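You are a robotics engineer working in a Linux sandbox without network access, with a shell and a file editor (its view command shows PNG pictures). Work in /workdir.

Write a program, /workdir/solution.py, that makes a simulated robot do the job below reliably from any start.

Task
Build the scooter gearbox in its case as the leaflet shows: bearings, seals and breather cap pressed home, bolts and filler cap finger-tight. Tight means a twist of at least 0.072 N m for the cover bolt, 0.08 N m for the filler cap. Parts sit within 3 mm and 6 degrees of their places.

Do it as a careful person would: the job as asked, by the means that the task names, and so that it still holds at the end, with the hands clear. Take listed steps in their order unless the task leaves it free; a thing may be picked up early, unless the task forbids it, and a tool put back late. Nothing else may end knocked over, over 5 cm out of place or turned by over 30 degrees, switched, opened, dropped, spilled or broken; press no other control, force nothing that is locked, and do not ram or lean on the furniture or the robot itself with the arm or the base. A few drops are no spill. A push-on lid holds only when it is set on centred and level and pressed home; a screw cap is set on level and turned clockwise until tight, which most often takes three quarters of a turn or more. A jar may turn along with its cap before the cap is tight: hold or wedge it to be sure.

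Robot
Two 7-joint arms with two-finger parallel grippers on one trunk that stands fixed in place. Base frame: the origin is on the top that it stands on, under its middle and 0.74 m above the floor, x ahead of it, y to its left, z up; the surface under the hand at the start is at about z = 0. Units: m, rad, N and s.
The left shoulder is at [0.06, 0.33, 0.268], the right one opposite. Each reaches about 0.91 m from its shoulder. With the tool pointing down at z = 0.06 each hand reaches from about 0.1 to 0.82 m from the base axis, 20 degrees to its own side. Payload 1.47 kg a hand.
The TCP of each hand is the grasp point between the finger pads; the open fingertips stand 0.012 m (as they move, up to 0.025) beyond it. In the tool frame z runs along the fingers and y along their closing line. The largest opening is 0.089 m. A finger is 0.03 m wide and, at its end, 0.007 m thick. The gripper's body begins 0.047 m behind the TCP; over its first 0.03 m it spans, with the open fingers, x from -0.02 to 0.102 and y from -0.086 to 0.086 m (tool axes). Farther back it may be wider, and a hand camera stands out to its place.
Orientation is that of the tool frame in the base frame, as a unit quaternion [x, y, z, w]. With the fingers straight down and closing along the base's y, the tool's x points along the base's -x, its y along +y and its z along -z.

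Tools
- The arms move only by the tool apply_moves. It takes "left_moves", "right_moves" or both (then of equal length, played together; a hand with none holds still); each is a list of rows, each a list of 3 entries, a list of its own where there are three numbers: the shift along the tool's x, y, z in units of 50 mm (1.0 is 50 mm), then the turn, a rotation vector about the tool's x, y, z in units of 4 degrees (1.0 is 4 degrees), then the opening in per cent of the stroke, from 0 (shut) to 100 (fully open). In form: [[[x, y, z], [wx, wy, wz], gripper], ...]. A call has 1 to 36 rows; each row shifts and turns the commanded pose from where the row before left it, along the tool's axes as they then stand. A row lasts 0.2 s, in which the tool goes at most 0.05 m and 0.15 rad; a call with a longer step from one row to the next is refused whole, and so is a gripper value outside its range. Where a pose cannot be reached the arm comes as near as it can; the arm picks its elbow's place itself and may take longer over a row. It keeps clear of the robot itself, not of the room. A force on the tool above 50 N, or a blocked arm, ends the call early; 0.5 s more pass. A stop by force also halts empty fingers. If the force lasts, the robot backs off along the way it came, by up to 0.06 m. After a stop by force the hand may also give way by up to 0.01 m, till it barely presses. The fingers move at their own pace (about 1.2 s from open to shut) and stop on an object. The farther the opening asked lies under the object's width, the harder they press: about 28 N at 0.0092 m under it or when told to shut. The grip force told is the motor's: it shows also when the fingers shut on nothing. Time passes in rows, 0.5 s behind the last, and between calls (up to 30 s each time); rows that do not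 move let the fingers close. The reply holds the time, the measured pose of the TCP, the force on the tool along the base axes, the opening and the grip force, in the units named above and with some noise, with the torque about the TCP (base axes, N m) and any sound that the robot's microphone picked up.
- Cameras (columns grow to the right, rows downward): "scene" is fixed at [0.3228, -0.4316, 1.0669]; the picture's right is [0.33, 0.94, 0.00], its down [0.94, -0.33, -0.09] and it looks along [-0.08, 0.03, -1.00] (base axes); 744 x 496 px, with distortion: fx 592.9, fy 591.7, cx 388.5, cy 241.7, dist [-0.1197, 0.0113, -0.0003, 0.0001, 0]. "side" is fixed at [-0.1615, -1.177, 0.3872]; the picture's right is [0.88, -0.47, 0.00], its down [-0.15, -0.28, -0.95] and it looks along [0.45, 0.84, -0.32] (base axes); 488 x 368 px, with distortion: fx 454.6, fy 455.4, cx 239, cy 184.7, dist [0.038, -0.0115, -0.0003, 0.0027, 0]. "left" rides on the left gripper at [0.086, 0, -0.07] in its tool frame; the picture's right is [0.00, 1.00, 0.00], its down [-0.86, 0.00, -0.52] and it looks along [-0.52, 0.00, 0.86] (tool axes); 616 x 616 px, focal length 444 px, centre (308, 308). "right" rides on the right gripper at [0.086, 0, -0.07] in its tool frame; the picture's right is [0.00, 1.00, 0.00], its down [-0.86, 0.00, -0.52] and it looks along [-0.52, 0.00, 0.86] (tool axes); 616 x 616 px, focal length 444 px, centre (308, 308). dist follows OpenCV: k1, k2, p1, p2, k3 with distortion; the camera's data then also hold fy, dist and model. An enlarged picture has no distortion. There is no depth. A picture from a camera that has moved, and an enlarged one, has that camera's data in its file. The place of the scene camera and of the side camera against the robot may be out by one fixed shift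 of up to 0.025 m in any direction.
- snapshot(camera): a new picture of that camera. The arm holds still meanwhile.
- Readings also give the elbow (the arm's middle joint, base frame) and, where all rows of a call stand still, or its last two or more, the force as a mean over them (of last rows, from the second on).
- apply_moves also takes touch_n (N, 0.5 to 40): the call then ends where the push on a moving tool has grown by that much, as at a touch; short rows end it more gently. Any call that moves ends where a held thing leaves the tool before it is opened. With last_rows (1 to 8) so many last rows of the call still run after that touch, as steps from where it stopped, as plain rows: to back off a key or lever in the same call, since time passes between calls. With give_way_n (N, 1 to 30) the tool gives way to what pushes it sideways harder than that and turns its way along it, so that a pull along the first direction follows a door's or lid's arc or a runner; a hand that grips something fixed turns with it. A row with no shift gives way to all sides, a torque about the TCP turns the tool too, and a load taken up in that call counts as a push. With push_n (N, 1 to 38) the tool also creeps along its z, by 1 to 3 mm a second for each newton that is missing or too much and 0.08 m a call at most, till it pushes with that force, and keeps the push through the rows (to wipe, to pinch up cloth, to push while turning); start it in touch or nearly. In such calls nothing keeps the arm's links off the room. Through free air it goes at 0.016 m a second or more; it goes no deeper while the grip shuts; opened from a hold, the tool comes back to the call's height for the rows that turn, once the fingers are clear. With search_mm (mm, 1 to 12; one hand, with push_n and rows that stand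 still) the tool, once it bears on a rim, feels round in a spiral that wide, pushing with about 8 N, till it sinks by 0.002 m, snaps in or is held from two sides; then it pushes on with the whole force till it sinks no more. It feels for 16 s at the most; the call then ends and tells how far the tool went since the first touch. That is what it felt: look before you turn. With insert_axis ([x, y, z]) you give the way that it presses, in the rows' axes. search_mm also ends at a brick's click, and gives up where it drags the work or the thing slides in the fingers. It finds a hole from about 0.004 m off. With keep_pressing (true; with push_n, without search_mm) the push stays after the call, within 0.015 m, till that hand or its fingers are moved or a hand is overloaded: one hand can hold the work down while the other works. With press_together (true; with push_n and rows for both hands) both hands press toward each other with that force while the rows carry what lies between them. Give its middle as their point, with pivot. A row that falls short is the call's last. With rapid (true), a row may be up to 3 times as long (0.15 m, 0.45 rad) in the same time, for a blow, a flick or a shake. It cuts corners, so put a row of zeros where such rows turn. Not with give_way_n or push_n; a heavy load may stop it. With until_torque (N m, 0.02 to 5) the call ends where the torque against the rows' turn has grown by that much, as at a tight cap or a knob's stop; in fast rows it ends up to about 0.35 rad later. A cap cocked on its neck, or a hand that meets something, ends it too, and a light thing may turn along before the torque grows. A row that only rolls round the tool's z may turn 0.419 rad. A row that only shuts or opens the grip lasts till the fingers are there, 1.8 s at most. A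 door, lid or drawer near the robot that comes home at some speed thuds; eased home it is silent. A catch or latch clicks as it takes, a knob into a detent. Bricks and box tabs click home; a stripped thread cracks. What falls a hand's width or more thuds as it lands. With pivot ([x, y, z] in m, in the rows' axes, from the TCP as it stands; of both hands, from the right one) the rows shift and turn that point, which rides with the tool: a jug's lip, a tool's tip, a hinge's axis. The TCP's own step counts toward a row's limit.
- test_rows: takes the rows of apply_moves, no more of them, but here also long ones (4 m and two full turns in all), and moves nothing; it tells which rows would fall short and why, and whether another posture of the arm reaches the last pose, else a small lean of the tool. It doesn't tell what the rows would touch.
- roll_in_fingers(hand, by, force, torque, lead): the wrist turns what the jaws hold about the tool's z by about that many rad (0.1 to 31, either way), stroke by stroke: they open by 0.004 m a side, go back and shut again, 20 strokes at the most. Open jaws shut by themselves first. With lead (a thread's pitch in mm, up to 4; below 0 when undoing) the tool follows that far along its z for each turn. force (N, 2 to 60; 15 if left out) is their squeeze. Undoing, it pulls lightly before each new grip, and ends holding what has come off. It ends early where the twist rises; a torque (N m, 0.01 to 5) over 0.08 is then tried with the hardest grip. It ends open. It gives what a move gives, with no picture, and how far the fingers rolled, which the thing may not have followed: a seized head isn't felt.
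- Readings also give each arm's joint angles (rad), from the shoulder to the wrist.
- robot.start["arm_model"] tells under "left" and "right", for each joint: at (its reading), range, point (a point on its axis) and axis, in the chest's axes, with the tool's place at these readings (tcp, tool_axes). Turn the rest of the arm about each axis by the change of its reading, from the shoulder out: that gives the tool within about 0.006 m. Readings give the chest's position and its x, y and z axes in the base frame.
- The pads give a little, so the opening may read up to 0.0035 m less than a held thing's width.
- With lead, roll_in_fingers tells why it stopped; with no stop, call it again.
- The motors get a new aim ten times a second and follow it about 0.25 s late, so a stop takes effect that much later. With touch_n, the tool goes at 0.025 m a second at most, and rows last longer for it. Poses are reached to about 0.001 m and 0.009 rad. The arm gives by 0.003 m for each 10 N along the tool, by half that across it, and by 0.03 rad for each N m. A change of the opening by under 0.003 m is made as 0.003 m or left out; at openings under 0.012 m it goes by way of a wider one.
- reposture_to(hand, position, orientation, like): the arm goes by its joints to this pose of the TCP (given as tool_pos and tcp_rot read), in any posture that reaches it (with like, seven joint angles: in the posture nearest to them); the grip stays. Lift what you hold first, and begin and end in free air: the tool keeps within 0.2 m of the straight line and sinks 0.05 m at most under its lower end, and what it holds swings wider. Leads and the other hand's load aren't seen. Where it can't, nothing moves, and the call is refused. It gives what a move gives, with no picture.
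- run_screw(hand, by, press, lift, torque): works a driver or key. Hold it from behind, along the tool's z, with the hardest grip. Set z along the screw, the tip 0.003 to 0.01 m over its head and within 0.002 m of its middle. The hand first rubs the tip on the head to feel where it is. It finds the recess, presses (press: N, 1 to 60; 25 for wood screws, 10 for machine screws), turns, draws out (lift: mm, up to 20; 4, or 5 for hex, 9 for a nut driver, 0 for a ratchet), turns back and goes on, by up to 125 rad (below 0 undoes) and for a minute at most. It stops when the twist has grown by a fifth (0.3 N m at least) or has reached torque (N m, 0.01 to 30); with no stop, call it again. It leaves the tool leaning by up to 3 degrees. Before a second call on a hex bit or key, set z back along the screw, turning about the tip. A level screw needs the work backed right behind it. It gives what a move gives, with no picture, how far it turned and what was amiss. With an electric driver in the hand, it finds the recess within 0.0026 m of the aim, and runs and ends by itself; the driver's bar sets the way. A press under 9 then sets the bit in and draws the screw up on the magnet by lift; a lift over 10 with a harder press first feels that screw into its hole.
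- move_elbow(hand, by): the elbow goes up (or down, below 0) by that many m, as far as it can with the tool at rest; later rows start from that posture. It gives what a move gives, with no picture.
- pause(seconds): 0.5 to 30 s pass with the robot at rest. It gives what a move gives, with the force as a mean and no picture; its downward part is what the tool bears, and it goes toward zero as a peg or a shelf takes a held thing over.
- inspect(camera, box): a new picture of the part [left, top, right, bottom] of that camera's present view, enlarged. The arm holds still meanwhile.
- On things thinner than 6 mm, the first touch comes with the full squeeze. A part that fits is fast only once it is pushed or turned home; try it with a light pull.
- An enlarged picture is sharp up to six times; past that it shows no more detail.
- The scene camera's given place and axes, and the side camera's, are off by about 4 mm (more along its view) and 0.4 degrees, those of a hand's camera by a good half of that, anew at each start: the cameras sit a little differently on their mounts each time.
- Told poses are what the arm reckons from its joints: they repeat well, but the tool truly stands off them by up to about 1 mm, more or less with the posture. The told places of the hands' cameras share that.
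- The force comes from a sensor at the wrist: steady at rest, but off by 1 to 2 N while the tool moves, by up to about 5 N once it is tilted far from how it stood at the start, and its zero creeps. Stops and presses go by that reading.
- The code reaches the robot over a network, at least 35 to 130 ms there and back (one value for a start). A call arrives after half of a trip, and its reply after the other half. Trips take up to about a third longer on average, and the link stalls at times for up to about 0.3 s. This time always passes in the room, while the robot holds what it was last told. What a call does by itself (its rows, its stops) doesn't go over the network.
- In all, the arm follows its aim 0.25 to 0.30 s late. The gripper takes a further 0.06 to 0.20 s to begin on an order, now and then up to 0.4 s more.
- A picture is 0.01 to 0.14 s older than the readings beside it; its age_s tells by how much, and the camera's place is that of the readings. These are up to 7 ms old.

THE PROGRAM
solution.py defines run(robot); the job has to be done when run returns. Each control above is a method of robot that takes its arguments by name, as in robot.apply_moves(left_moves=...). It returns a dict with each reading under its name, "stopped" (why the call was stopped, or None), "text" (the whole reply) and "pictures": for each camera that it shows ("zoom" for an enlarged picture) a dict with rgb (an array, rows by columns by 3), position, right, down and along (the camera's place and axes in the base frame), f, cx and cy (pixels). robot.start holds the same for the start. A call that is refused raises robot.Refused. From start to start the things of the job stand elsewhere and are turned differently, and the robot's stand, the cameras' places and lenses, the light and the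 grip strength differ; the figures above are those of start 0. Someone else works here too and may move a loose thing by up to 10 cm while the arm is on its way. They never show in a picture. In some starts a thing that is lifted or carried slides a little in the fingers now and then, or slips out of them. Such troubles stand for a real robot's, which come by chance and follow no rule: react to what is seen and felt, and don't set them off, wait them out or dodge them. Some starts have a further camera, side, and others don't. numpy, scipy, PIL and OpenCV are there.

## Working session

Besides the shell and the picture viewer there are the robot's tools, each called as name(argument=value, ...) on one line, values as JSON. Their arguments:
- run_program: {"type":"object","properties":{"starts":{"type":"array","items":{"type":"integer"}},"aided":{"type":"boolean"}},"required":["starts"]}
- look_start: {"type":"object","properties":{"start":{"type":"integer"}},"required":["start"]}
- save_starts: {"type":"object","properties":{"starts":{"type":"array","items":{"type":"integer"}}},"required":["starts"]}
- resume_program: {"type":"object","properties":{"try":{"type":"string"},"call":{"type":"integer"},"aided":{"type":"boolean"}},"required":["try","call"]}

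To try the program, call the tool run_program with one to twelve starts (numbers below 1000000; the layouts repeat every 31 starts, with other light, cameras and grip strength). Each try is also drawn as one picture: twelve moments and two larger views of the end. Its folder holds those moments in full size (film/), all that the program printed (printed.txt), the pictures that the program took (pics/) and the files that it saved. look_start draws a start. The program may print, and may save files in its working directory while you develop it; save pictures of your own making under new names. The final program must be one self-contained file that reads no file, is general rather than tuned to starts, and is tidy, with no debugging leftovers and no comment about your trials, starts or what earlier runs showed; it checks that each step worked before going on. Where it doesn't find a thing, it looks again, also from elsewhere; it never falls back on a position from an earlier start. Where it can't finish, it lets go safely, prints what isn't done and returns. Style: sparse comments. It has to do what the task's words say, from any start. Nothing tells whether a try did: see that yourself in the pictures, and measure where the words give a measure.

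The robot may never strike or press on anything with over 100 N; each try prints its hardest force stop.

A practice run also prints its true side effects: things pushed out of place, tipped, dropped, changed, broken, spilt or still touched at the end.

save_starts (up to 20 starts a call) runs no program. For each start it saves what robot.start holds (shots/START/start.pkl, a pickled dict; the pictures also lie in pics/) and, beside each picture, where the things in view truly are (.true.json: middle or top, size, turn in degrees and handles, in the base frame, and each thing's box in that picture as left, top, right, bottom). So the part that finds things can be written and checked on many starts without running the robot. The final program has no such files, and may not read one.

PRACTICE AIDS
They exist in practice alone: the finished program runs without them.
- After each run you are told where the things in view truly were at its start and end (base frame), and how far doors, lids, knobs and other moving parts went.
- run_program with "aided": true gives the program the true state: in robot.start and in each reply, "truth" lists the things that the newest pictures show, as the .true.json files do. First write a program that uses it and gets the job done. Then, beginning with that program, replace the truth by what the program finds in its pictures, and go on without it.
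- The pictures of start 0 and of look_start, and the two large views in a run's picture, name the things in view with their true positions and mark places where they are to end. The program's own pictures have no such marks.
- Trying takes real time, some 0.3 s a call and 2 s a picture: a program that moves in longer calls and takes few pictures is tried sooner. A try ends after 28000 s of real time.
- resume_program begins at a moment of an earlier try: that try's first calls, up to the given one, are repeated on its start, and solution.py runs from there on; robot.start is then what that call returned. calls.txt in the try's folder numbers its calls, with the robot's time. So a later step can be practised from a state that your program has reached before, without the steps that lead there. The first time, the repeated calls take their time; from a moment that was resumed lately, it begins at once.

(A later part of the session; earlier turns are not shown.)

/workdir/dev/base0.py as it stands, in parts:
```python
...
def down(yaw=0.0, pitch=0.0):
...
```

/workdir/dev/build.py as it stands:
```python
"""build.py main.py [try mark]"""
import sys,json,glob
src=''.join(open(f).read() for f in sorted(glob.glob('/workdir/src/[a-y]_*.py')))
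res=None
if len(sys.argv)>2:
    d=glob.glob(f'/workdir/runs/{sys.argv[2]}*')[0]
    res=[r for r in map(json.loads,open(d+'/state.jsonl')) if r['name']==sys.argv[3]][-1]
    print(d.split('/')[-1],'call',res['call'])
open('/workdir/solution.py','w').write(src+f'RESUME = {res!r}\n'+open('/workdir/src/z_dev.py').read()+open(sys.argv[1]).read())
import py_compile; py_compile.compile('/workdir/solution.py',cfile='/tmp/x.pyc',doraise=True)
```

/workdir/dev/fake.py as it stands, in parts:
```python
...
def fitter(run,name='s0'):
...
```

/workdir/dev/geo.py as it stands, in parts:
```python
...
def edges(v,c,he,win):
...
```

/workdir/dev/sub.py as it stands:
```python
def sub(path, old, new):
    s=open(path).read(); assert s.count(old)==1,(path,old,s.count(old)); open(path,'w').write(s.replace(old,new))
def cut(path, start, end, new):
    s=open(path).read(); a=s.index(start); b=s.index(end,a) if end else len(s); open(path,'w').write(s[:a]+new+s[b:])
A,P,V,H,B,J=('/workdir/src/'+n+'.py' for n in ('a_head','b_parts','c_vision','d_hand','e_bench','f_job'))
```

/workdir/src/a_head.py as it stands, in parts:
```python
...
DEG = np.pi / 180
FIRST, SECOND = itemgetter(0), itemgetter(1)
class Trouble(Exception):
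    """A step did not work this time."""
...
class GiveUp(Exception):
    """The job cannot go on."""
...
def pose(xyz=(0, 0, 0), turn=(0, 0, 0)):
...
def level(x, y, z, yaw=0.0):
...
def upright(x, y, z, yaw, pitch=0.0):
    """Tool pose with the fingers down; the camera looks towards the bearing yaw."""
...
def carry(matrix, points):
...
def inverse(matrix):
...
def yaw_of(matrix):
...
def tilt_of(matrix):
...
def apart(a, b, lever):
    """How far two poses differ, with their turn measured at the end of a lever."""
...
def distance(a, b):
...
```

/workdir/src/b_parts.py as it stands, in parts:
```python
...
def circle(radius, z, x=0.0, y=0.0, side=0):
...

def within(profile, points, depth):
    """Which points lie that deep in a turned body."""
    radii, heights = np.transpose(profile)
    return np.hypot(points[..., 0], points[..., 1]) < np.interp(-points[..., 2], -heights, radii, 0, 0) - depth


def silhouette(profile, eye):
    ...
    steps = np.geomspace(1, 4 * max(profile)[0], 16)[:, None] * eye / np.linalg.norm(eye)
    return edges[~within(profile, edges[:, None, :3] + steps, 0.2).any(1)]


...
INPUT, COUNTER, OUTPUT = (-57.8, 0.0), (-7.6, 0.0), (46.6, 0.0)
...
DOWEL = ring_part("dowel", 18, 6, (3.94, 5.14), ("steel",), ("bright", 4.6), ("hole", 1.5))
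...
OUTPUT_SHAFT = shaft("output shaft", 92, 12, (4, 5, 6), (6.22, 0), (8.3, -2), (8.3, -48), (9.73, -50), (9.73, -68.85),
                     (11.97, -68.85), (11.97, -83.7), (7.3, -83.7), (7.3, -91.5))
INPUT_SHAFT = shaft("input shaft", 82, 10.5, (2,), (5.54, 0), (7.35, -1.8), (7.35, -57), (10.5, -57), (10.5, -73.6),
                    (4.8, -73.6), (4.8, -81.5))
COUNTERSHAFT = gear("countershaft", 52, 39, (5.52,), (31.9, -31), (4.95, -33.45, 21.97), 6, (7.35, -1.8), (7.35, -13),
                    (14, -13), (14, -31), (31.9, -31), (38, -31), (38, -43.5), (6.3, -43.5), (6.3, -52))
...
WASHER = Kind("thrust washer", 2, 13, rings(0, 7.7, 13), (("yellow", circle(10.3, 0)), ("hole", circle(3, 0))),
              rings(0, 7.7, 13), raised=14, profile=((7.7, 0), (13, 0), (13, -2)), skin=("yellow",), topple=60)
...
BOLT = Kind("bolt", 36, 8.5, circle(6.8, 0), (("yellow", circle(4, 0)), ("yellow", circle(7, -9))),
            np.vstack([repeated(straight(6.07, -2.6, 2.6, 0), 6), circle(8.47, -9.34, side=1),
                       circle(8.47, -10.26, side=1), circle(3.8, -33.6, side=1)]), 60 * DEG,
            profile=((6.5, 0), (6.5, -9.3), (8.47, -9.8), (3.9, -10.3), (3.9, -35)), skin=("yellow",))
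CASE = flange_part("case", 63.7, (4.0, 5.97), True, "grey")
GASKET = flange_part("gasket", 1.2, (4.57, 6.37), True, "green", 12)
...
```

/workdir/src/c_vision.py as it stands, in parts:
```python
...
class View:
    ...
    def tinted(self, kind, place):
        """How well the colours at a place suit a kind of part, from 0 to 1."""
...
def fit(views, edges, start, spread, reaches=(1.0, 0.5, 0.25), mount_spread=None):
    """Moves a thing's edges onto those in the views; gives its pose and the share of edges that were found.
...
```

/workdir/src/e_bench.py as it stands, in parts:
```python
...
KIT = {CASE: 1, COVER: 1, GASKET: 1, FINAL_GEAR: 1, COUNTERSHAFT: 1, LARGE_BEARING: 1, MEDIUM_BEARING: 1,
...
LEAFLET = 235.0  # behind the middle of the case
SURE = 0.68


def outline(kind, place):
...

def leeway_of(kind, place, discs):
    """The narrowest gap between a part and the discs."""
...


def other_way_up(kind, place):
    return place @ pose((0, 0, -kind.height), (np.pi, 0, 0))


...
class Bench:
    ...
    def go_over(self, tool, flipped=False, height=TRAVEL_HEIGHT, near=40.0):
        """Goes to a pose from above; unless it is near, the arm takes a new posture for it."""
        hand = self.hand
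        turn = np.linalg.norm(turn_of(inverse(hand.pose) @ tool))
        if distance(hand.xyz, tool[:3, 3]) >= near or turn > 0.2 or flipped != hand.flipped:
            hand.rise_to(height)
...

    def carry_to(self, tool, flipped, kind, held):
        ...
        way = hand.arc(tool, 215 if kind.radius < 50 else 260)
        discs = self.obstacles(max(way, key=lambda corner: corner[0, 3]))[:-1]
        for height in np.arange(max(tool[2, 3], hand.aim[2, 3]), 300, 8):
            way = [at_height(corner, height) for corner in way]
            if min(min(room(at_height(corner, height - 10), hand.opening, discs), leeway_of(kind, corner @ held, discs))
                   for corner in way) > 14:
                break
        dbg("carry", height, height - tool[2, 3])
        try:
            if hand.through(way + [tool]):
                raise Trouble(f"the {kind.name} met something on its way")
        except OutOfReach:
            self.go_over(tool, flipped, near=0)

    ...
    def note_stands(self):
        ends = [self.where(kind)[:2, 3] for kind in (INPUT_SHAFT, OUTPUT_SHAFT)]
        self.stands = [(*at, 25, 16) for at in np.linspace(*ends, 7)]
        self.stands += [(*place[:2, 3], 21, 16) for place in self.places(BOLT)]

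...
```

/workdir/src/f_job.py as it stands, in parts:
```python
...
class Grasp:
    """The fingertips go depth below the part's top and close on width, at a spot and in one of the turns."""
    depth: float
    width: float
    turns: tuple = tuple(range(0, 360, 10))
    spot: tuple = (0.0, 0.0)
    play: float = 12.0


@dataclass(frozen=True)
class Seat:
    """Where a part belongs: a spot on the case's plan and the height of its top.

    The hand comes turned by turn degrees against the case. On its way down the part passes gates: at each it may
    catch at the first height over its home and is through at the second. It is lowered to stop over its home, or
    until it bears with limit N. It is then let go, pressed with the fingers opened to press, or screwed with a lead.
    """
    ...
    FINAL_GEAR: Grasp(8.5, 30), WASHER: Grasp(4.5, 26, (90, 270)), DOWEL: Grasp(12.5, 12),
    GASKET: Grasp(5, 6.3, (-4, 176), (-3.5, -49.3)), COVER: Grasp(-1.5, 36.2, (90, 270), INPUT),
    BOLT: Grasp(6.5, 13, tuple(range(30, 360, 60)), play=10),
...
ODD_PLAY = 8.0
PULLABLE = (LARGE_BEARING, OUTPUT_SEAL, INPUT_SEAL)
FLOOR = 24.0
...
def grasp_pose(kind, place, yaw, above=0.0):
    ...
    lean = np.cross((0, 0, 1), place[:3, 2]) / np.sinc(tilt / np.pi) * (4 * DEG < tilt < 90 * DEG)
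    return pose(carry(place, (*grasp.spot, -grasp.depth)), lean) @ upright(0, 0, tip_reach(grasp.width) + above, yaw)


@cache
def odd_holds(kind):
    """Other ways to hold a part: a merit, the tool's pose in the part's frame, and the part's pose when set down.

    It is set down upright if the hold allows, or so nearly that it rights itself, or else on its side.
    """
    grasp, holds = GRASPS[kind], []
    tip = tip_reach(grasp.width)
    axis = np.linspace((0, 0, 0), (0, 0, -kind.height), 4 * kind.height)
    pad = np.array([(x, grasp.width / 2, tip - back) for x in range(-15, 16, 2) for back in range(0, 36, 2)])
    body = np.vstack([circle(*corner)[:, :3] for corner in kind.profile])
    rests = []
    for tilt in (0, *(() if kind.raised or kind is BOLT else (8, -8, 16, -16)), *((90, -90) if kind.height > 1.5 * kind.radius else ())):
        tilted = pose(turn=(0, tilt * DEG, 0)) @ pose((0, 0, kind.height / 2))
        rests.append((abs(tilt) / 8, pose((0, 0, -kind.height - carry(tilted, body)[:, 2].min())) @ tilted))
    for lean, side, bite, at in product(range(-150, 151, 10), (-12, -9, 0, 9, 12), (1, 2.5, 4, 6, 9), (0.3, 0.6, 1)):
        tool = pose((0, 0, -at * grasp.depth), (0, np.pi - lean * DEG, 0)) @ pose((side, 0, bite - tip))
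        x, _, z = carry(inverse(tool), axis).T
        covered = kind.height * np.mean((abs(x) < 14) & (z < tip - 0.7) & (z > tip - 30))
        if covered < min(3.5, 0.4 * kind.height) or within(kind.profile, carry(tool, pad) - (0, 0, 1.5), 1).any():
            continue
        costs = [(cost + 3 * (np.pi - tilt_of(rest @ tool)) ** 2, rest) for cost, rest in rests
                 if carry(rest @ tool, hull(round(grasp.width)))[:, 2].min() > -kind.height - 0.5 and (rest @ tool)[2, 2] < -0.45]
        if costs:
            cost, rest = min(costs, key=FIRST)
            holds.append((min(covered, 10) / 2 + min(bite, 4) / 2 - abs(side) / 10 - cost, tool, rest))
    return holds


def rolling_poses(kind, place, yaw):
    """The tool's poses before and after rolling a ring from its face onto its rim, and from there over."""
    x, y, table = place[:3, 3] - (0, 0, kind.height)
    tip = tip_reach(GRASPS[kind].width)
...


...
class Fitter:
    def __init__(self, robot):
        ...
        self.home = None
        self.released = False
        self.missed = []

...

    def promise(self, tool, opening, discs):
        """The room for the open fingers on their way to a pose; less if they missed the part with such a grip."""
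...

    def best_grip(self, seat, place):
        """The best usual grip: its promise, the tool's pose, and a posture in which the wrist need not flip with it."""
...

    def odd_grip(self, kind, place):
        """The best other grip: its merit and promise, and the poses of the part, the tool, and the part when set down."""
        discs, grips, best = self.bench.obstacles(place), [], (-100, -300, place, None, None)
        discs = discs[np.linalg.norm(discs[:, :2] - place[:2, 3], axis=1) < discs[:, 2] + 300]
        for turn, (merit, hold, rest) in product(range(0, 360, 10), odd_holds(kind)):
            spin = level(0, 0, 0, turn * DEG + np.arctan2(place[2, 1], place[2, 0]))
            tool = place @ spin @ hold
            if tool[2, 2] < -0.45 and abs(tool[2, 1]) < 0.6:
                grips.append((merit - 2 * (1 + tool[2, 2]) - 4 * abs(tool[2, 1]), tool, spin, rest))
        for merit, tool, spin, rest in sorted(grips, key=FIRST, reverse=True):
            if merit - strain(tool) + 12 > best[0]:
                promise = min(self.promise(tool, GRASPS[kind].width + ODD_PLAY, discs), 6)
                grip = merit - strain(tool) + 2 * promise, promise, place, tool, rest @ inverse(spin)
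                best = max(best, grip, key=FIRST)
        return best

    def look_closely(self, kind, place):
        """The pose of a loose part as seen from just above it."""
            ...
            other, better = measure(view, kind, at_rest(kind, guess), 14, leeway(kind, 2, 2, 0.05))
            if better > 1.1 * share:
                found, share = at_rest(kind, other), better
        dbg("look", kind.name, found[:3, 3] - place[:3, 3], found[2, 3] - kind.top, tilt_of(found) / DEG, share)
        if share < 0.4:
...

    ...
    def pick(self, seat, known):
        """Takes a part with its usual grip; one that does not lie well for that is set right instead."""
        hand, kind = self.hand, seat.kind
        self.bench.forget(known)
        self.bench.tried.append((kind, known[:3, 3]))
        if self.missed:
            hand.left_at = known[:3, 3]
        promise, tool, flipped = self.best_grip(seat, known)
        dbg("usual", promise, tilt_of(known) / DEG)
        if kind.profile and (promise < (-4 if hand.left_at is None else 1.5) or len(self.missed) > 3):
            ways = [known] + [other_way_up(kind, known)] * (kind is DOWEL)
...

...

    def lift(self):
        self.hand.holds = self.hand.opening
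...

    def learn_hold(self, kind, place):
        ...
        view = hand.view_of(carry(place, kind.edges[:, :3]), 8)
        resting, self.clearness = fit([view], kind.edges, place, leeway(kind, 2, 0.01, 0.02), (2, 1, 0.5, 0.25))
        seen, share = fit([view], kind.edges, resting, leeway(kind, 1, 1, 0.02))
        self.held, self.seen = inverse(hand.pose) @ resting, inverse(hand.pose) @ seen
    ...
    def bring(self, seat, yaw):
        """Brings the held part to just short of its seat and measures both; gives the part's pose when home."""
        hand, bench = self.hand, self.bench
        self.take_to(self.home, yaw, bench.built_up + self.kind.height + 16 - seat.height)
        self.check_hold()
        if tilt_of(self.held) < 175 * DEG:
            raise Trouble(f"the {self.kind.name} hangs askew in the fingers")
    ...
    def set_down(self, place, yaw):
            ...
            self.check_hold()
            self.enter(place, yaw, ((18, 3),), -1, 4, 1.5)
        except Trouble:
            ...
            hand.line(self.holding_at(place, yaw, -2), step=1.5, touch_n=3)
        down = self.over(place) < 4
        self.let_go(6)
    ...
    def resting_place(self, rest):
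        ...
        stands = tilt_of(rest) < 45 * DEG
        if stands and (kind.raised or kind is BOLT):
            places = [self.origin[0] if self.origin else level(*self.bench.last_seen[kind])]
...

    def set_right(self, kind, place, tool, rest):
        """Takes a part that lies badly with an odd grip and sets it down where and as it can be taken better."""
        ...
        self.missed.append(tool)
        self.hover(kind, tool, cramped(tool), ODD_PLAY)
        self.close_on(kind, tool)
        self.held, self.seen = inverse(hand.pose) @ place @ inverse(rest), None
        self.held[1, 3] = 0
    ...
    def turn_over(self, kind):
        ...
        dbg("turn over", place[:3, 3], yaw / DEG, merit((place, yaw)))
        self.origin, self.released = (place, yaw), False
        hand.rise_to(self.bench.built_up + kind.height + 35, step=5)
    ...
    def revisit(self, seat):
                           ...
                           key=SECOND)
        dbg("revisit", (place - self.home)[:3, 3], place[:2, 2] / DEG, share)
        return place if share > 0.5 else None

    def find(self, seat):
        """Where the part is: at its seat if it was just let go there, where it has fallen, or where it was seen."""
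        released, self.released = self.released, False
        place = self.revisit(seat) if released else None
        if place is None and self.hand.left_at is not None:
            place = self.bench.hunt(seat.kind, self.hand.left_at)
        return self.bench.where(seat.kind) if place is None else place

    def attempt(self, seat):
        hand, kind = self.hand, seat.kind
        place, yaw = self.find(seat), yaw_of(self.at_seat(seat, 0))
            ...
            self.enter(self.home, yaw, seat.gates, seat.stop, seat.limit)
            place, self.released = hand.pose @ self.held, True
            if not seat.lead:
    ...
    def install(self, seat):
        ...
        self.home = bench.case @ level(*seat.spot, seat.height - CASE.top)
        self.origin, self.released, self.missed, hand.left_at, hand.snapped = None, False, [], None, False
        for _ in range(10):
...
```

```bash
cd /workdir && cp -r src src_pre52 && python - <<'E'
exec(open('/workdir/dev/sub.py').read())
# 1 cover lean
sub(J,'''    """The fingertips go depth below the part's top and close on width, at a spot and in one of the turns."""
    depth: float
    width: float
    turns: tuple = tuple(range(0, 360, 10))
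    spot: tuple = (0.0, 0.0)
    play: float = 12.0
''','''    """The fingertips go depth below the part's top and close on width, at a spot and in one of the turns.

    They come opened by play more than that, and the hand leans about the part's x axis.
    """
    depth: float
    width: float
    turns: tuple = tuple(range(0, 360, 10))
    spot: tuple = (0.0, 0.0)
    play: float = 12.0
    lean: float = 0.0

    @property
    def opening(self):
        return self.width + self.play
''')
sub(J,"COVER: Grasp(-1.5, 36.2, (90, 270), INPUT),","COVER: Grasp(-3.3, 36.2, (90, 270), INPUT, lean=7 * DEG),")
sub(J,'''    return pose(carry(place, (*grasp.spot, -grasp.depth)), lean) @ upright(0, 0, tip_reach(grasp.width) + above, yaw)
''','''    tips = pose(carry(place, (*grasp.spot, -grasp.depth)), lean - grasp.lean * place[:3, 0])
    return tips @ upright(0, 0, tip_reach(grasp.width) + above, yaw)
''')
sub(J,"        if tilt_of(self.held) < 175 * DEG:","        if tilt_of(self.held) < 175 * DEG - GRASPS[self.kind].lean:")
# 7 carry
cut(B,'def leeway_of(kind, place, discs):','def other_way_up','''def shadow(kind, place):
    """A disc (x, y, radius, bottom) that covers a part from below."""
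    foot = min(carry(place, circle(kind.radius, z)[:, :3])[:, 2].min() for z in (0, -kind.height))
    return np.array([*place[:2, 3], kind.radius + kind.height * np.sin(tilt_of(place)), foot])


def leeway_of(kind, place, discs):
    """The narrowest gap between a part and the discs."""
    x, y, radius, foot = shadow(kind, place)
    aside = np.linalg.norm(discs[:, :2] - (x, y), axis=1) - discs[:, 2] - radius
    return float(np.maximum(aside, foot - discs[:, 3]).min())


def safe_height(tool, opening, kind, held, discs):
    """The least height of the tool at which the gripper and the part in it pass over the discs."""
    under = np.vstack([np.insert(carry(tool, hull(round(opening))), 2, 0, 1), shadow(kind, tool @ held)])
    near = cdist(under[:, :2], discs[:, :2]) < under[:, 2:3] + discs[:, 2] + BERTH
    return tool[2, 3] + BERTH - (under[:, 3:] - np.maximum(discs[:, 3], 16))[near].min()


''')
cut(B,'''        discs = self.obstacles(max(way, key=lambda corner: corner[0, 3]))[:-1]''','''        except OutOfReach:''','''        discs = self.obstacles(max(way, key=lambda corner: corner[0, 3]))[:-1]
        safe = partial(safe_height, opening=hand.opening, kind=kind, held=held, discs=discs)
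        legs = [max(map(safe, between(*leg, 14))) for leg in zip(way, way[1:] + [tool])]
        way = list(map(at_height, way, np.maximum.accumulate([max(hand.aim[2, 3], safe(way[0])), *legs])[1:]))
        dbg("carry", np.array([(corner @ held)[2, 3] - kind.height for corner in way]).round(), safe(tool) - tool[2, 3])
        try:
            if hand.through(way + [at_height(tool, max(tool[2, 3], safe(tool)))]):
                raise Trouble(f"the {kind.name} met something on its way")
''')
sub(B,"SURE = 0.68\n","SURE = 0.68\nBERTH = 14.0\n")
E
grep -n "built_up\|play\b" src/*.py
```

```text
src/e_bench.py:100:        self.built_up = CASE.top
src/f_job.py:7:    They come opened by play more than that, and the hand leans about the part's x axis.
src/f_job.py:13:    play: float = 12.0
src/f_job.py:18:        return self.width + self.play
src/f_job.py:50:    BOLT: Grasp(6.5, 13, tuple(range(30, 360, 60)), play=10),
src/f_job.py:176:            promise = min(self.promise(tool, grasp.width + grasp.play, discs), 15)
src/f_job.py:210:    def hover(self, kind, tool, flipped, play):
src/f_job.py:213:        self.hand.asked = grasp.width + play
src/f_job.py:235:        self.hover(kind, tool, flipped, GRASPS[kind].play)
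src/f_job.py:330:        self.take_to(self.home, yaw, bench.built_up + self.kind.height + 16 - seat.height)
src/f_job.py:383:    def let_go(self, play):
src/f_job.py:386:        hand.grip(hand.opening + play)
src/f_job.py:540:        hand.rise_to(self.bench.built_up + kind.height + 35, step=5)
src/f_job.py:566:                hand.rise_to(self.bench.built_up + self.kind.height + 30, step=5)
src/f_job.py:583:        self.hover(kind, pose((0, 0, mouth)) @ tool, cramped(tool), GRASPS[kind].play)
src/f_job.py:605:            self.hover(kind, grasp_pose(kind, place, yaw), cramped(self.at_seat(seat, 0)), GRASPS[kind].play)
src/f_job.py:639:        bench.built_up = max(bench.built_up, seat.height)
```

```bash
cd /workdir && python - <<'E'
exec(open('/workdir/dev/sub.py').read())
sub(P,'''def within(profile, points, depth):
    """Which points lie that deep in a turned body."""
    radii, heights = np.transpose(profile)
    return np.hypot(points[..., 0], points[..., 1]) < np.interp(-points[..., 2], -heights, radii, 0, 0) - depth
''','''def girth(profile, z):
    """The radius of a turned body at a height."""
    radii, heights = np.transpose(profile)
    return np.interp(-z, -heights, radii, 0, 0)
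''')
sub(P,'''    return edges[~within(profile, edges[:, None, :3] + steps, 0.2).any(1)]
''','''    x, y, z = (edges[:, None, :3] + steps).T
    return edges[(np.hypot(x, y) >= girth(profile, z) - 0.2).all(0)]
''')
cut(J,'@cache\ndef odd_holds','def rolling_poses','''@cache
def odd_holds(kind):
    """Other ways to hold a part: a merit, the tool's pose in the part's frame, the width, and the pose when set down.

    It is set down upright if the hold allows, or so nearly that it rights itself, or else on its side.
    """
    tip, holds, rests = tip_reach(GRASPS[kind].width), [], []
    axis = np.linspace((0, 0, -0.1), (0, 0, 0.1 - kind.height), 4 * kind.height)
    radii = girth(kind.profile, axis[:, 2])
    for tilt in (0, *(8, -8, 16, -16) * (kind not in RACKED), *(90, -90) * (kind.height > 1.5 * kind.radius)):
        tilted = pose(turn=(0, tilt * DEG, 0)) @ pose((0, 0, kind.height / 2))
        floor = STAND_TOP - kind.raised if kind in RACKED and not tilt else -0.5
        rests.append((abs(tilt) / 8, pose((0, 0, -kind.height - lowest_of(kind, tilted))) @ tilted, floor - kind.height))
    stations = np.arange(2, kind.height - 1, max(2.5, kind.height / 9))
    for lean, side, bite, station in product(range(-150, 151, 10), (-12, -9, 0, 9, 12), (1, 2.5, 4, 6, 9), stations):
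        tool = pose((0, 0, -station), (0, np.pi - lean * DEG, 0)) @ pose((side, 0, bite - tip))
        x, _, z = carry(inverse(tool), axis).T
        inside = np.min([14 - abs(x), tip - 0.7 - z, z - tip + 36], 0)
        width = 2 * radii[inside > -2.2].max(initial=0)
        covered = np.sum((inside > 0) & (radii > width / 2 - 0.6)) / 4
        if covered < min(3.5, 0.4 * kind.height) or width > 60 or (z[abs(x) < 20 + radii] < tip - 66).any():
            continue
        costs = [(cost + 3 * (np.pi - tilt_of(rest @ tool)) ** 2, rest) for cost, rest, floor in rests
                 if (rest @ tool)[2, 2] < -0.45 and carry(rest @ tool, hull(round(width)))[:, 2].min() > floor]
        if costs:
            cost, rest = min(costs, key=FIRST)
            holds.append((min(covered, 10) / 2 + min(bite, 4) / 2 - abs(side) / 10 - cost, tool, width, rest))
    return holds


''')
E
grep -n "within" src/*.py dev/h1.py dev/fake.py; cat dev/fake.py
```

```text
import os,sys,glob,json,time
os.makedirs('/tmp/fk',exist_ok=True); os.chdir('/tmp/fk')
exec(compile(open('/workdir/solution.py').read(),'solution','exec'))
class Fake:
    Refused=KeyError
    start=dict(START0,right_tool_pos=[.3,-.4,.2],right_tcp_rot=[0,1,0,0],right_opening=.03)
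def fitter(run,name='s0'):
    d=glob.glob(f'/workdir/runs/{run}*')[0]
    r=[r for r in map(json.loads,open(d+'/state.jsonl')) if r['name']==name][-1]
    f=Fitter(Fake); thaw(f,r['state']); f.missed=[]; return f
```

```bash
cd /workdir && python - <<'E'
exec(open('/workdir/dev/sub.py').read())
cut(J,'@cache\ndef odd_holds','def rolling_poses','''@cache
def odd_holds(kind):
    """Other ways to hold a part: a merit, the tool's pose in the part's frame, the width, and the pose when set down.

    It is set down upright if the hold allows, or so nearly that it rights itself, or else on its side.
    """
    tip, holds, rests = tip_reach(GRASPS[kind].width), [], []
    axis = np.linspace((0, 0, -0.1), (0, 0, 0.1 - kind.height), 4 * kind.height)
    pad = np.array([(x, 0, tip - back) for x in range(-16, 17, 2) for back in range(-1, 36)])
    for tilt in (0, *(8, -8, 16, -16) * (kind not in RACKED), *(90, -90) * (kind.height > 1.5 * kind.radius)):
        tilted = pose(turn=(0, tilt * DEG, 0)) @ pose((0, 0, kind.height / 2))
        floor = (STAND_TOP - kind.raised if kind in RACKED and not tilt else -0.5) - kind.height
        rests.append((abs(tilt) / 8, pose((0, 0, -kind.height - lowest_of(kind, tilted))) @ tilted, floor))
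    stations = np.arange(2, kind.height - 1, max(2, kind.height / 9))
    for lean, side, bite, station in product(range(-150, 151, 10), (-12, -9, 0, 9, 12), (1, 2.5, 4, 6, 9), stations):
        tool = pose((0, 0, -station), (0, np.pi - lean * DEG, 0)) @ pose((side, 0, bite - tip))
        x, _, z = carry(tool, pad).T
        width = 2 * np.sqrt(np.max(girth(kind.profile, z) ** 2 - x ** 2, initial=0))
        x, _, z = carry(inverse(tool), axis).T
        covered = np.sum((abs(x) < 14) & (abs(z - tip + 15) < 14.3) & (2 * girth(kind.profile, axis[:, 2]) > width - 2)) / 4
        if covered < 3.5 or width > 60 or z.min() < tip - 60:
            continue
        costs = [(cost + 3 * (np.pi - tilt_of(rest @ tool)) ** 2, rest) for cost, rest, floor in rests
                 if (rest @ tool)[2, 2] < -0.45 and carry(rest @ tool, hull(round(width)))[:, 2].min() > floor]
        if costs:
            cost, rest = min(costs, key=FIRST)
            holds.append((min(covered, 10) / 2 + min(bite, 4) / 2 - abs(side) / 10 - cost, tool, width, rest))
    return holds


''')
sub(J,"PULLABLE = (","RACKED = (OUTPUT_SHAFT, INPUT_SHAFT, COUNTERSHAFT, WASHER, GASKET, BOLT)\nPULLABLE = (")
sub(J,"if stands and (kind.raised or kind is BOLT):","if stands and kind in RACKED:")
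sub(B,"BERTH = 14.0\n","BERTH = 14.0\nSTAND_TOP = 17.0\n")
sub(B,"np.maximum(discs[:, 3], 16)","np.maximum(discs[:, 3], STAND_TOP)")
sub(B,"(*at, 25, 16)","(*at, 25, STAND_TOP)")
sub(B,"(*place[:2, 3], 21, 16)","(*place[:2, 3], 21, STAND_TOP)")
sub(J,"grasp.width + grasp.play, discs)","grasp.opening, discs)")
cut(J,"    def odd_grip(","    def look_closely",'''    def odd_grip(self, kind, place):
        """The best other grip: its merit and promise, the poses of part and tool, the width, and the pose when set down."""
        discs, grips, best = self.bench.obstacles(place), [], (-100, -300)
        discs = discs[np.linalg.norm(discs[:, :2] - place[:2, 3], axis=1) < discs[:, 2] + 300]
        spins = [level(0, 0, 0, turn * DEG + np.arctan2(place[2, 1], place[2, 0])) for turn in range(0, 360, 10)]
        for spin, (merit, hold, width, rest) in product(spins, odd_holds(kind)):
            tool = place @ spin @ hold
            if tool[2, 2] < -0.45 and abs(tool[2, 1]) < 0.6:
                grips.append((merit - 2 * (1 + tool[2, 2]) - 4 * abs(tool[2, 1]), tool, width, rest @ spin.T))
        for merit, tool, width, rest in sorted(grips, key=FIRST, reverse=True):
            if merit + 12 > best[0] and merit - strain(tool) + 12 > best[0]:
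                promise = self.promise(tool, width + ODD_PLAY, discs, 6)
                best = max(best, (merit - strain(tool) + 2 * promise, promise, place, tool, width, rest), key=FIRST)
        return best

''')
cut(J,"    def promise(","    def best_grip",'''    def promise(self, tool, opening, discs, enough):
        """The room for the open fingers on their way to a pose; less if they missed the part with such a grip."""
        gap = min(enough, *(room(drawn_back(tool, by), opening, discs) for by in (0, 20)))
        return gap - sum(np.interp(apart(tool, other, 15), (0, 7, 25), (8, 5, 0)) for other in self.missed)

''')
sub(J,"promise = min(self.promise(tool, grasp.opening, discs), 15)","promise = self.promise(tool, grasp.opening, discs, 15)")
cut(J,"    def hover(","    def lift(",'''    def hover(self, kind, tool, flipped, opening):
        """Brings the open hand to above a pose."""
        self.hand.asked = opening
        self.bench.go_over(drawn_back(tool, GRASPS[kind].depth + (45 if kind.radius < 50 else 110)), flipped)

    def pick(self, seat, known):
        """Takes a part with its usual grip; one that does not lie well for that is set right instead."""
        hand, kind = self.hand, seat.kind
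        self.bench.forget(known)
        self.bench.tried.append((kind, known[:3, 3]))
        if self.missed:
            hand.left_at = known[:3, 3]
        promise, tool, flipped = self.best_grip(seat, known)
        dbg("usual", promise, tilt_of(known) / DEG)
        if promise < (-4 if hand.left_at is None else 1.5) or len(self.missed) > 3:
            ways = [known] + [other_way_up(kind, known)] * (kind is DOWEL)
            _, other, *grip = max((self.odd_grip(kind, way) for way in ways), key=FIRST)
            dbg("odd", other, grip and (grip[1][:3, 2], grip[2], tilt_of(grip[3]) / DEG))
            if other > promise or other > 0:
                self.set_right(kind, *grip)
                raise Trouble(f"the {kind.name} had to be set right")
        if promise < -80:
            raise GiveUp(f"the {kind.name} lies where the fingers cannot take it")
        self.missed.append(tool)
        self.hover(kind, tool, flipped, GRASPS[kind].opening)
        place = self.look_closely(kind, known)
        yaw = nearest_turn(kind, place, yaw_of(tool))
        self.origin = self.origin or (place, yaw)
        self.close_on(kind, grasp_pose(kind, place, yaw), GRASPS[kind].width, 2.5)
        self.learn_hold(kind, place)
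        self.lift()

    def close_on(self, kind, tool, width, slack):
        hand = self.hand
        if not hand.line(drawn_back(tool, abs(GRASPS[kind].depth) + 12), step=15, touch_n=5):
            hand.line(tool, step=3, rest=1, touch_n=5)
        if hand.xyz[2] > tool[2, 3] + slack:
            raise Trouble(f"the fingers met something beside the {kind.name}")
        hand.grip(0)
        dbg("grip", hand.opening, hand.xyz - tool[:3, 3], hand.force)
        if not width - 2.5 < hand.opening < width + slack:
            raise Trouble(f"the fingers missed the {kind.name}")
        self.kind = kind

''')
sub(J,"self.hover(kind, pose((0, 0, mouth)) @ tool, cramped(tool), GRASPS[kind].play)","self.hover(kind, pose((0, 0, mouth)) @ tool, cramped(tool), GRASPS[kind].opening)")
sub(J,"cramped(self.at_seat(seat, 0)), GRASPS[kind].play)","cramped(self.at_seat(seat, 0)), GRASPS[kind].opening)")
sub(J,"def set_right(self, kind, place, tool, rest):","def set_right(self, kind, place, tool, width, rest):")
sub(J,'''        self.hover(kind, tool, cramped(tool), ODD_PLAY)
        self.close_on(kind, tool)
''','''        self.hover(kind, tool, cramped(tool), width + ODD_PLAY)
        self.close_on(kind, tool, width, 4.6)
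''')
sub(J,'''        hand, kind = self.hand, seat.kind
        hand.grip(GRASPS[kind].width + 4)
        with suppress(Trouble):
            self.close_on(kind, grasp_pose(kind, self.home, yaw, max(GRASPS[kind].depth + FLOOR - seat.height - 1.5, 0)))
''','''        hand, kind, grasp = self.hand, seat.kind, GRASPS[seat.kind]
        hand.grip(grasp.width + 4)
        with suppress(Trouble):
            short = max(grasp.depth + FLOOR - seat.height - 1.5, 0)
            self.close_on(kind, grasp_pose(kind, self.home, yaw, short), grasp.width, 2.5)
''')
sub(J,"self.enter(place, yaw, ((18, 3),), -1, 4, 1.5)","self.enter(place, yaw, ((18, 5),), -1, 4, 1.5)")
sub(J,"down = self.over(place) < 4","down = self.over(place) < 6")
sub(J,'''        hand, bench = self.hand, self.bench
        self.take_to(self.home, yaw, bench.built_up + self.kind.height + 16 - seat.height)
''','''        hand = self.hand
        self.take_to(self.home, yaw, max(seat.gates[0][0], CASE.top + self.kind.height - seat.height) + 16)
''')
cut(J,"    def find(","    def attempt",'''    def find(self, seat):
        """Where the part is: at its seat if it left the fingers there, where it has fallen, or where it was seen."""
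        place, left_at = None, self.hand.left_at
        if left_at is not None and distance(left_at, self.at_seat(seat, 0)[:3, 3]) < 30:
            place = self.revisit(seat)
        if left_at is not None and place is None:
            place = self.bench.hunt(seat.kind, left_at)
        return self.bench.where(seat.kind) if place is None else place

''')
sub(J,"        self.released = False\n","")
sub(J,"self.origin, self.released = (place, yaw), False","self.origin = place, yaw")
sub(J,"place, self.released = hand.pose @ self.held, True","place = hand.pose @ self.held")
sub(J,"self.origin, self.released, self.missed, hand.left_at, hand.snapped = None, False, [], None, False","self.origin, self.missed, hand.left_at, hand.snapped = None, [], None, False")
E
grep -n "released" src/*.py dev/drops3.py
```

```text
(no output)
```

```bash
cd /workdir && python - <<'E'
exec(open('/workdir/dev/sub.py').read())
sub(J,"distance(left_at, self.at_seat(seat, 0)[:3, 3]) < 30:","distance(left_at, self.home[:3, 3]) < 30 + np.hypot(*GRASPS[seat.kind].spot):")
sub(J,'''        dbg("revisit", (place - self.home)[:3, 3], place[:2, 2] / DEG, share)
        return place if share > 0.5 else None
''','''        dbg("revisit", (place - self.home)[:3, 3], place[:2, 2] / DEG, share, view.tinted(replace(kind, probes=kind.probes[:1]), place))
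        return place if share > 0.5 and view.tinted(replace(kind, probes=kind.probes[:1]), place) > 0.3 else None
''')
sub(J,'''            if better > 1.1 * share:
                found, share = at_rest(kind, other), better
''','''            found, share = (at_rest(kind, other), better) if better > 1.1 * share else (at_rest(kind, found), share)
''')
sub(J,'''        resting, self.clearness = fit([view], kind.edges, place, leeway(kind, 2, 0.01, 0.02), (2, 1, 0.5, 0.25))
''','''        doubt = 0.01 if hand.left_at is None or abs(lowest_of(kind, place)) < 0.1 else 1
        resting, self.clearness = fit([view], kind.edges, place, leeway(kind, 2, doubt, 0.02), (2, 1, 0.5, 0.25))
''')
sub(J,'''            hand.left_at = known[:3, 3]
''','''            hand.left_at = known[:3, 3]
        if kind is WASHER and self.origin:
            known = known @ level(0, 0, 0, yaw_of(self.origin[0]) - yaw_of(known))
''')
sub(J,"        if promise < (-4 if hand.left_at is None else 1.5) or len(self.missed) > 3:","        if kind.profile and (promise < (-4 if hand.left_at is None else 1.5) or len(self.missed) > 3):")
sub(J,'''        self.hover(kind, tool, flipped, GRASPS[kind].opening)
        place = self.look''','''        self.hover(kind, tool, flipped, grasp.opening)
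        place = self.look''')
sub(J,"self.close_on(kind, grasp_pose(kind, place, yaw), GRASPS[kind].width, 2.5)","self.close_on(kind, grasp_pose(kind, place, yaw), grasp.width, max(2.5, grasp.depth - kind.height + 1))")
sub(J,'''        hand, kind = self.hand, seat.kind
        self.bench.forget(known)''','''        hand, kind, grasp = self.hand, seat.kind, GRASPS[seat.kind]
        self.bench.forget(known)''')
E
python dev/build.py dev/full.py && cat > /tmp/t.py <<'E'
exec(open('/workdir/dev/fake.py').read())
import collections
for k in KIT:
    if not k.profile: continue
    t=time.time(); h=odd_holds(k)
    c=collections.Counter((round(w),round(tilt_of(r)/DEG)) for m,tool,w,r in h)
    print(k.name,len(h),round(time.time()-t,1),dict(c))
f=fitter('051_start650')
f.bench.loose=[]
for k in KIT:
    if not k.profile: continue
    for tilt in sorted(set(np.round(np.array(steady_tilts(k))/DEG))):
        if tilt<30 or tilt>k.topple+5: continue
        p=at_rest(k,level(300,-620,0,1.0)@pose(turn=(0,tilt*DEG,0))); p=pose((0,0,-lowest_of(k,p)))@p
        t=time.time(); b=f.odd_grip(k,p)
        if len(b)==2: print(k.name,tilt,'none'); continue
        m,pr,pl,tool,w,rest=b
        tips=carry(inverse(pl)@tool,(0,0,tip_reach(w)))
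        print(k.name,tilt,f'merit {m:.1f} promise {pr:.1f} toolz',tool[:3,2],'w',round(w,1),'rest',round(tilt_of(rest)/DEG),'then',round(180-tilt_of(rest@inverse(pl)@tool)/DEG),'tips z',tips[2].round(1),f'{time.time()-t:.1f}s')
E
python /tmp/t.py
```

```text
final gear 137 0.4 {(30, 8): 14, (30, 0): 117, (30, 16): 6}
countershaft 488 0.5 {(28, 0): 345, (15, 0): 143}
large bearing 1085 0.4 {(40, 16): 328, (40, 8): 371, (40, 0): 386}
medium bearing 827 0.3 {(35, 16): 252, (35, 8): 274, (35, 0): 301}
small bearing 729 0.3 {(32, 8): 250, (32, 16): 243, (32, 0): 236}
output seal 549 0.2 {(32, 8): 202, (32, 16): 183, (32, 0): 164}
input seal 500 0.2 {(26, 8): 173, (26, 16): 163, (26, 0): 164}
filler cap 3808 0.7 {(25, 90): 2108, (11, 90): 16, (25, 8): 331, (25, 16): 253, (25, 0): 1100}
thrust washer 0 0.0 {}
bolt 1275 0.5 {(15, 90): 58, (8, 90): 597, (14, 90): 82, (10, 90): 7, (9, 90): 7, (13, 90): 280, (15, 0): 30, (14, 0): 55, (13, 0): 159}
dowel 2769 0.7 {(12, 90): 1210, (12, 8): 341, (12, 16): 255, (12, 0): 963}
breather cap 2213 0.5 {(15, 90): 1137, (15, 16): 239, (15, 8): 259, (15, 0): 578}
output shaft 3519 0.6 {(20, 90): 7, (24, 90): 751, (19, 90): 306, (17, 90): 857, (18, 90): 33, (17, 0): 1203, (21, 0): 6, (20, 0): 3, (19, 0): 271, (24, 0): 19, (18, 0): 19, (16, 0): 42, (21, 90): 2}
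input shaft 3751 0.6 {(15, 90): 1210, (21, 90): 910, (16, 90): 12, (15, 0): 1556, (16, 0): 13, (21, 0): 50}
large bearing 90.0 merit 15.8 promise 6.0 toolz [ 0.41  0.64 -0.64] w 40.0 rest 8 then 32 tips z -6.6 0.1s
medium bearing 90.0 merit 15.8 promise 6.0 toolz [ 0.47  0.73 -0.5 ] w 35.0 rest 16 then 14 tips z -11.4 0.1s
small bearing 90.0 merit 15.7 promise 6.0 toolz [ 0.47  0.73 -0.5 ] w 32.0 rest 16 then 14 tips z -9.4 0.1s
output seal 90.0 merit 15.3 promise 6.0 toolz [ 0.47  0.73 -0.5 ] w 32.0 rest 16 then 14 tips z -9.5 0.1s
input seal 90.0 merit 12.8 promise 6.0 toolz [ 0.18  0.29 -0.94] w 26.0 rest 16 then 54 tips z 3.1 0.6s
filler cap 47.0 merit 17.9 promise 6.0 toolz [-0.24 -0.38 -0.89] w 24.6 rest 0 then 20 tips z -10.5 0.6s
filler cap 90.0 merit 14.9 promise 6.0 toolz [-0.27 -0.42 -0.87] w 24.6 rest 0 then 60 tips z -6.3 0.9s
filler cap 180.0 merit 3.8 promise 6.0 toolz [ 0.47  0.73 -0.5 ] w 24.6 rest 90 then 30 tips z -15.3 4.2s
bolt 80.0 merit 8.9 promise 4.8 toolz [-0.57 -0.67 -0.48] w 13.0 rest 0 then 20 tips z -8.5 0.8s
bolt 101.0 merit 7.6 promise 6.0 toolz [-0.01 -0.02 -1.  ] w 7.8 rest 90 then 10 tips z -29.3 0.3s
bolt 180.0 merit 5.0 promise 6.0 toolz [ 0.47  0.73 -0.5 ] w 9.0 rest 90 then 30 tips z -20.3 0.1s
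dowel 90.0 merit 14.2 promise 6.0 toolz [ 0.47  0.73 -0.5 ] w 12.0 rest 8 then 22 tips z -13.5 1.3s
breather cap 90.0 merit 9.2 promise 6.0 toolz [-0.18 -0.29 -0.94] w 15.0 rest 16 then 54 tips z -4.3 3.0s
breather cap 180.0 merit -21.3 promise -4.7 toolz [ 0.27  0.42 -0.87] w 15.0 rest 90 then 60 tips z -5.3 5.5s
output shaft 59.0 merit 18.0 promise 6.0 toolz [-0.41 -0.64 -0.65] w 16.6 rest 0 then 10 tips z -16.2 0.4s
output shaft 90.0 merit 15.7 promise 6.0 toolz [-0.47 -0.73 -0.5 ] w 16.6 rest 0 then 30 tips z -45.0 0.6s
output shaft 93.0 merit 15.7 promise 6.0 toolz [-0.48 -0.75 -0.45] w 16.6 rest 0 then 30 tips z -45.0 0.5s
output shaft 180.0 merit 5.9 promise 6.0 toolz [ 0.47  0.73 -0.5 ] w 23.9 rest 90 then 30 tips z -61.3 0.3s
input shaft 54.0 merit 18.0 promise 6.0 toolz [-0.38 -0.59 -0.72] w 14.7 rest 0 then 10 tips z -15.1 0.4s
input shaft 90.0 merit 15.7 promise 6.0 toolz [-0.47 -0.73 -0.5 ] w 14.7 rest 0 then 30 tips z -46.4 0.6s
input shaft 93.0 merit 15.1 promise 6.0 toolz [-0.43 -0.67 -0.6 ] w 14.7 rest 0 then 40 tips z -47.3 0.7s
input shaft 180.0 merit 5.9 promise 6.0 toolz [ 0.47  0.73 -0.5 ] w 21.0 rest 90 then 30 tips z -63.8 0.4s
```

```bash
cd /workdir && python - <<'E'
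exec(open('/workdir/dev/sub.py').read())
sub(J,"if kind in RACKED and not tilt else -0.5)","if kind in RACKED and not tilt else -0.5 - 3 * (abs(tilt) > 45))")
sub(J,"            holds.append((min(covered, 10) / 2 + min(bite, 4) / 2 - abs(side) / 10 - cost, tool, width, rest))","""            merit = min(covered, 10) / 2 + min(bite, 4) / 2 - abs(side) / 10 - station / 30 - cost
            holds.append((merit, tool, width, rest))""")
E
python dev/build.py dev/full.py && python /tmp/t.py | tail -20; python dev/build.py dev/drops3.py; echo "CHANCE = {None: 0.35, 0: 0.7, 1: 0.7, 2: 0.7, 5: 0.8, 6: 0.8, 7: 0.5, 10: 0.0, 11: 0.5, 12: 0.25, 13: 0.0, 14: 0.0, 15: 0.25}" >> solution.py; rm -rf runs/050*/pics runs/050*/film
```

```text
small bearing 90.0 merit 15.5 promise 6.0 toolz [ 0.47  0.73 -0.5 ] w 32.0 rest 16 then 14 tips z -9.4 0.1s
output seal 90.0 merit 15.1 promise 6.0 toolz [ 0.47  0.73 -0.5 ] w 32.0 rest 16 then 14 tips z -9.5 0.1s
input seal 90.0 merit 12.7 promise 6.0 toolz [ 0.47  0.73 -0.5 ] w 26.0 rest 16 then 14 tips z -10.0 0.5s
filler cap 47.0 merit 17.8 promise 6.0 toolz [-0.24 -0.38 -0.89] w 24.6 rest 0 then 20 tips z -10.5 0.5s
filler cap 90.0 merit 14.8 promise 6.0 toolz [-0.27 -0.42 -0.87] w 24.6 rest 0 then 60 tips z -6.3 0.8s
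filler cap 180.0 merit 5.3 promise 6.0 toolz [ 0.47  0.73 -0.5 ] w 24.6 rest 90 then 30 tips z -13.8 1.4s
bolt 80.0 merit 8.9 promise 4.8 toolz [-0.57 -0.67 -0.48] w 13.0 rest 0 then 20 tips z -8.5 0.8s
bolt 101.0 merit 7.1 promise 6.0 toolz [-0.11 -0.17 -0.98] w 13.3 rest 90 then 0 tips z -6.0 0.3s
bolt 180.0 merit 4.9 promise 6.0 toolz [ 0.47  0.73 -0.5 ] w 7.8 rest 90 then 30 tips z -28.1 0.2s
dowel 90.0 merit 14.1 promise 6.0 toolz [ 0.47  0.73 -0.5 ] w 12.0 rest 8 then 22 tips z -13.5 1.2s
breather cap 90.0 merit 9.1 promise 6.0 toolz [-0.18 -0.29 -0.94] w 15.0 rest 16 then 54 tips z -4.3 2.9s
breather cap 180.0 merit -15.1 promise -2.0 toolz [ 0.47  0.73 -0.5 ] w 15.0 rest 90 then 30 tips z -11.5 9.2s
output shaft 59.0 merit 17.7 promise 6.0 toolz [-0.41 -0.64 -0.65] w 16.6 rest 0 then 10 tips z -10.9 0.5s
output shaft 90.0 merit 14.6 promise 6.0 toolz [-0.47 -0.73 -0.5 ] w 16.6 rest 0 then 30 tips z -45.0 0.8s
output shaft 93.0 merit 14.6 promise 6.0 toolz [-0.48 -0.75 -0.45] w 16.6 rest 0 then 30 tips z -45.0 0.7s
output shaft 180.0 merit 5.2 promise 6.0 toolz [ 0.47  0.73 -0.5 ] w 16.6 rest 90 then 30 tips z -20.4 0.7s
input shaft 54.0 merit 17.9 promise 6.0 toolz [-0.38 -0.59 -0.72] w 14.7 rest 0 then 10 tips z -10.9 0.5s
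input shaft 90.0 merit 14.4 promise 6.0 toolz [-0.47 -0.73 -0.5 ] w 14.7 rest 0 then 30 tips z -43.1 1.0s
input shaft 93.0 merit 13.9 promise 6.0 toolz [-0.43 -0.67 -0.6 ] w 14.7 rest 0 then 40 tips z -41.6 0.9s
input shaft 180.0 merit 5.3 promise 6.0 toolz [ 0.47  0.73 -0.5 ] w 14.7 rest 90 then 30 tips z -18.2 0.6s
```

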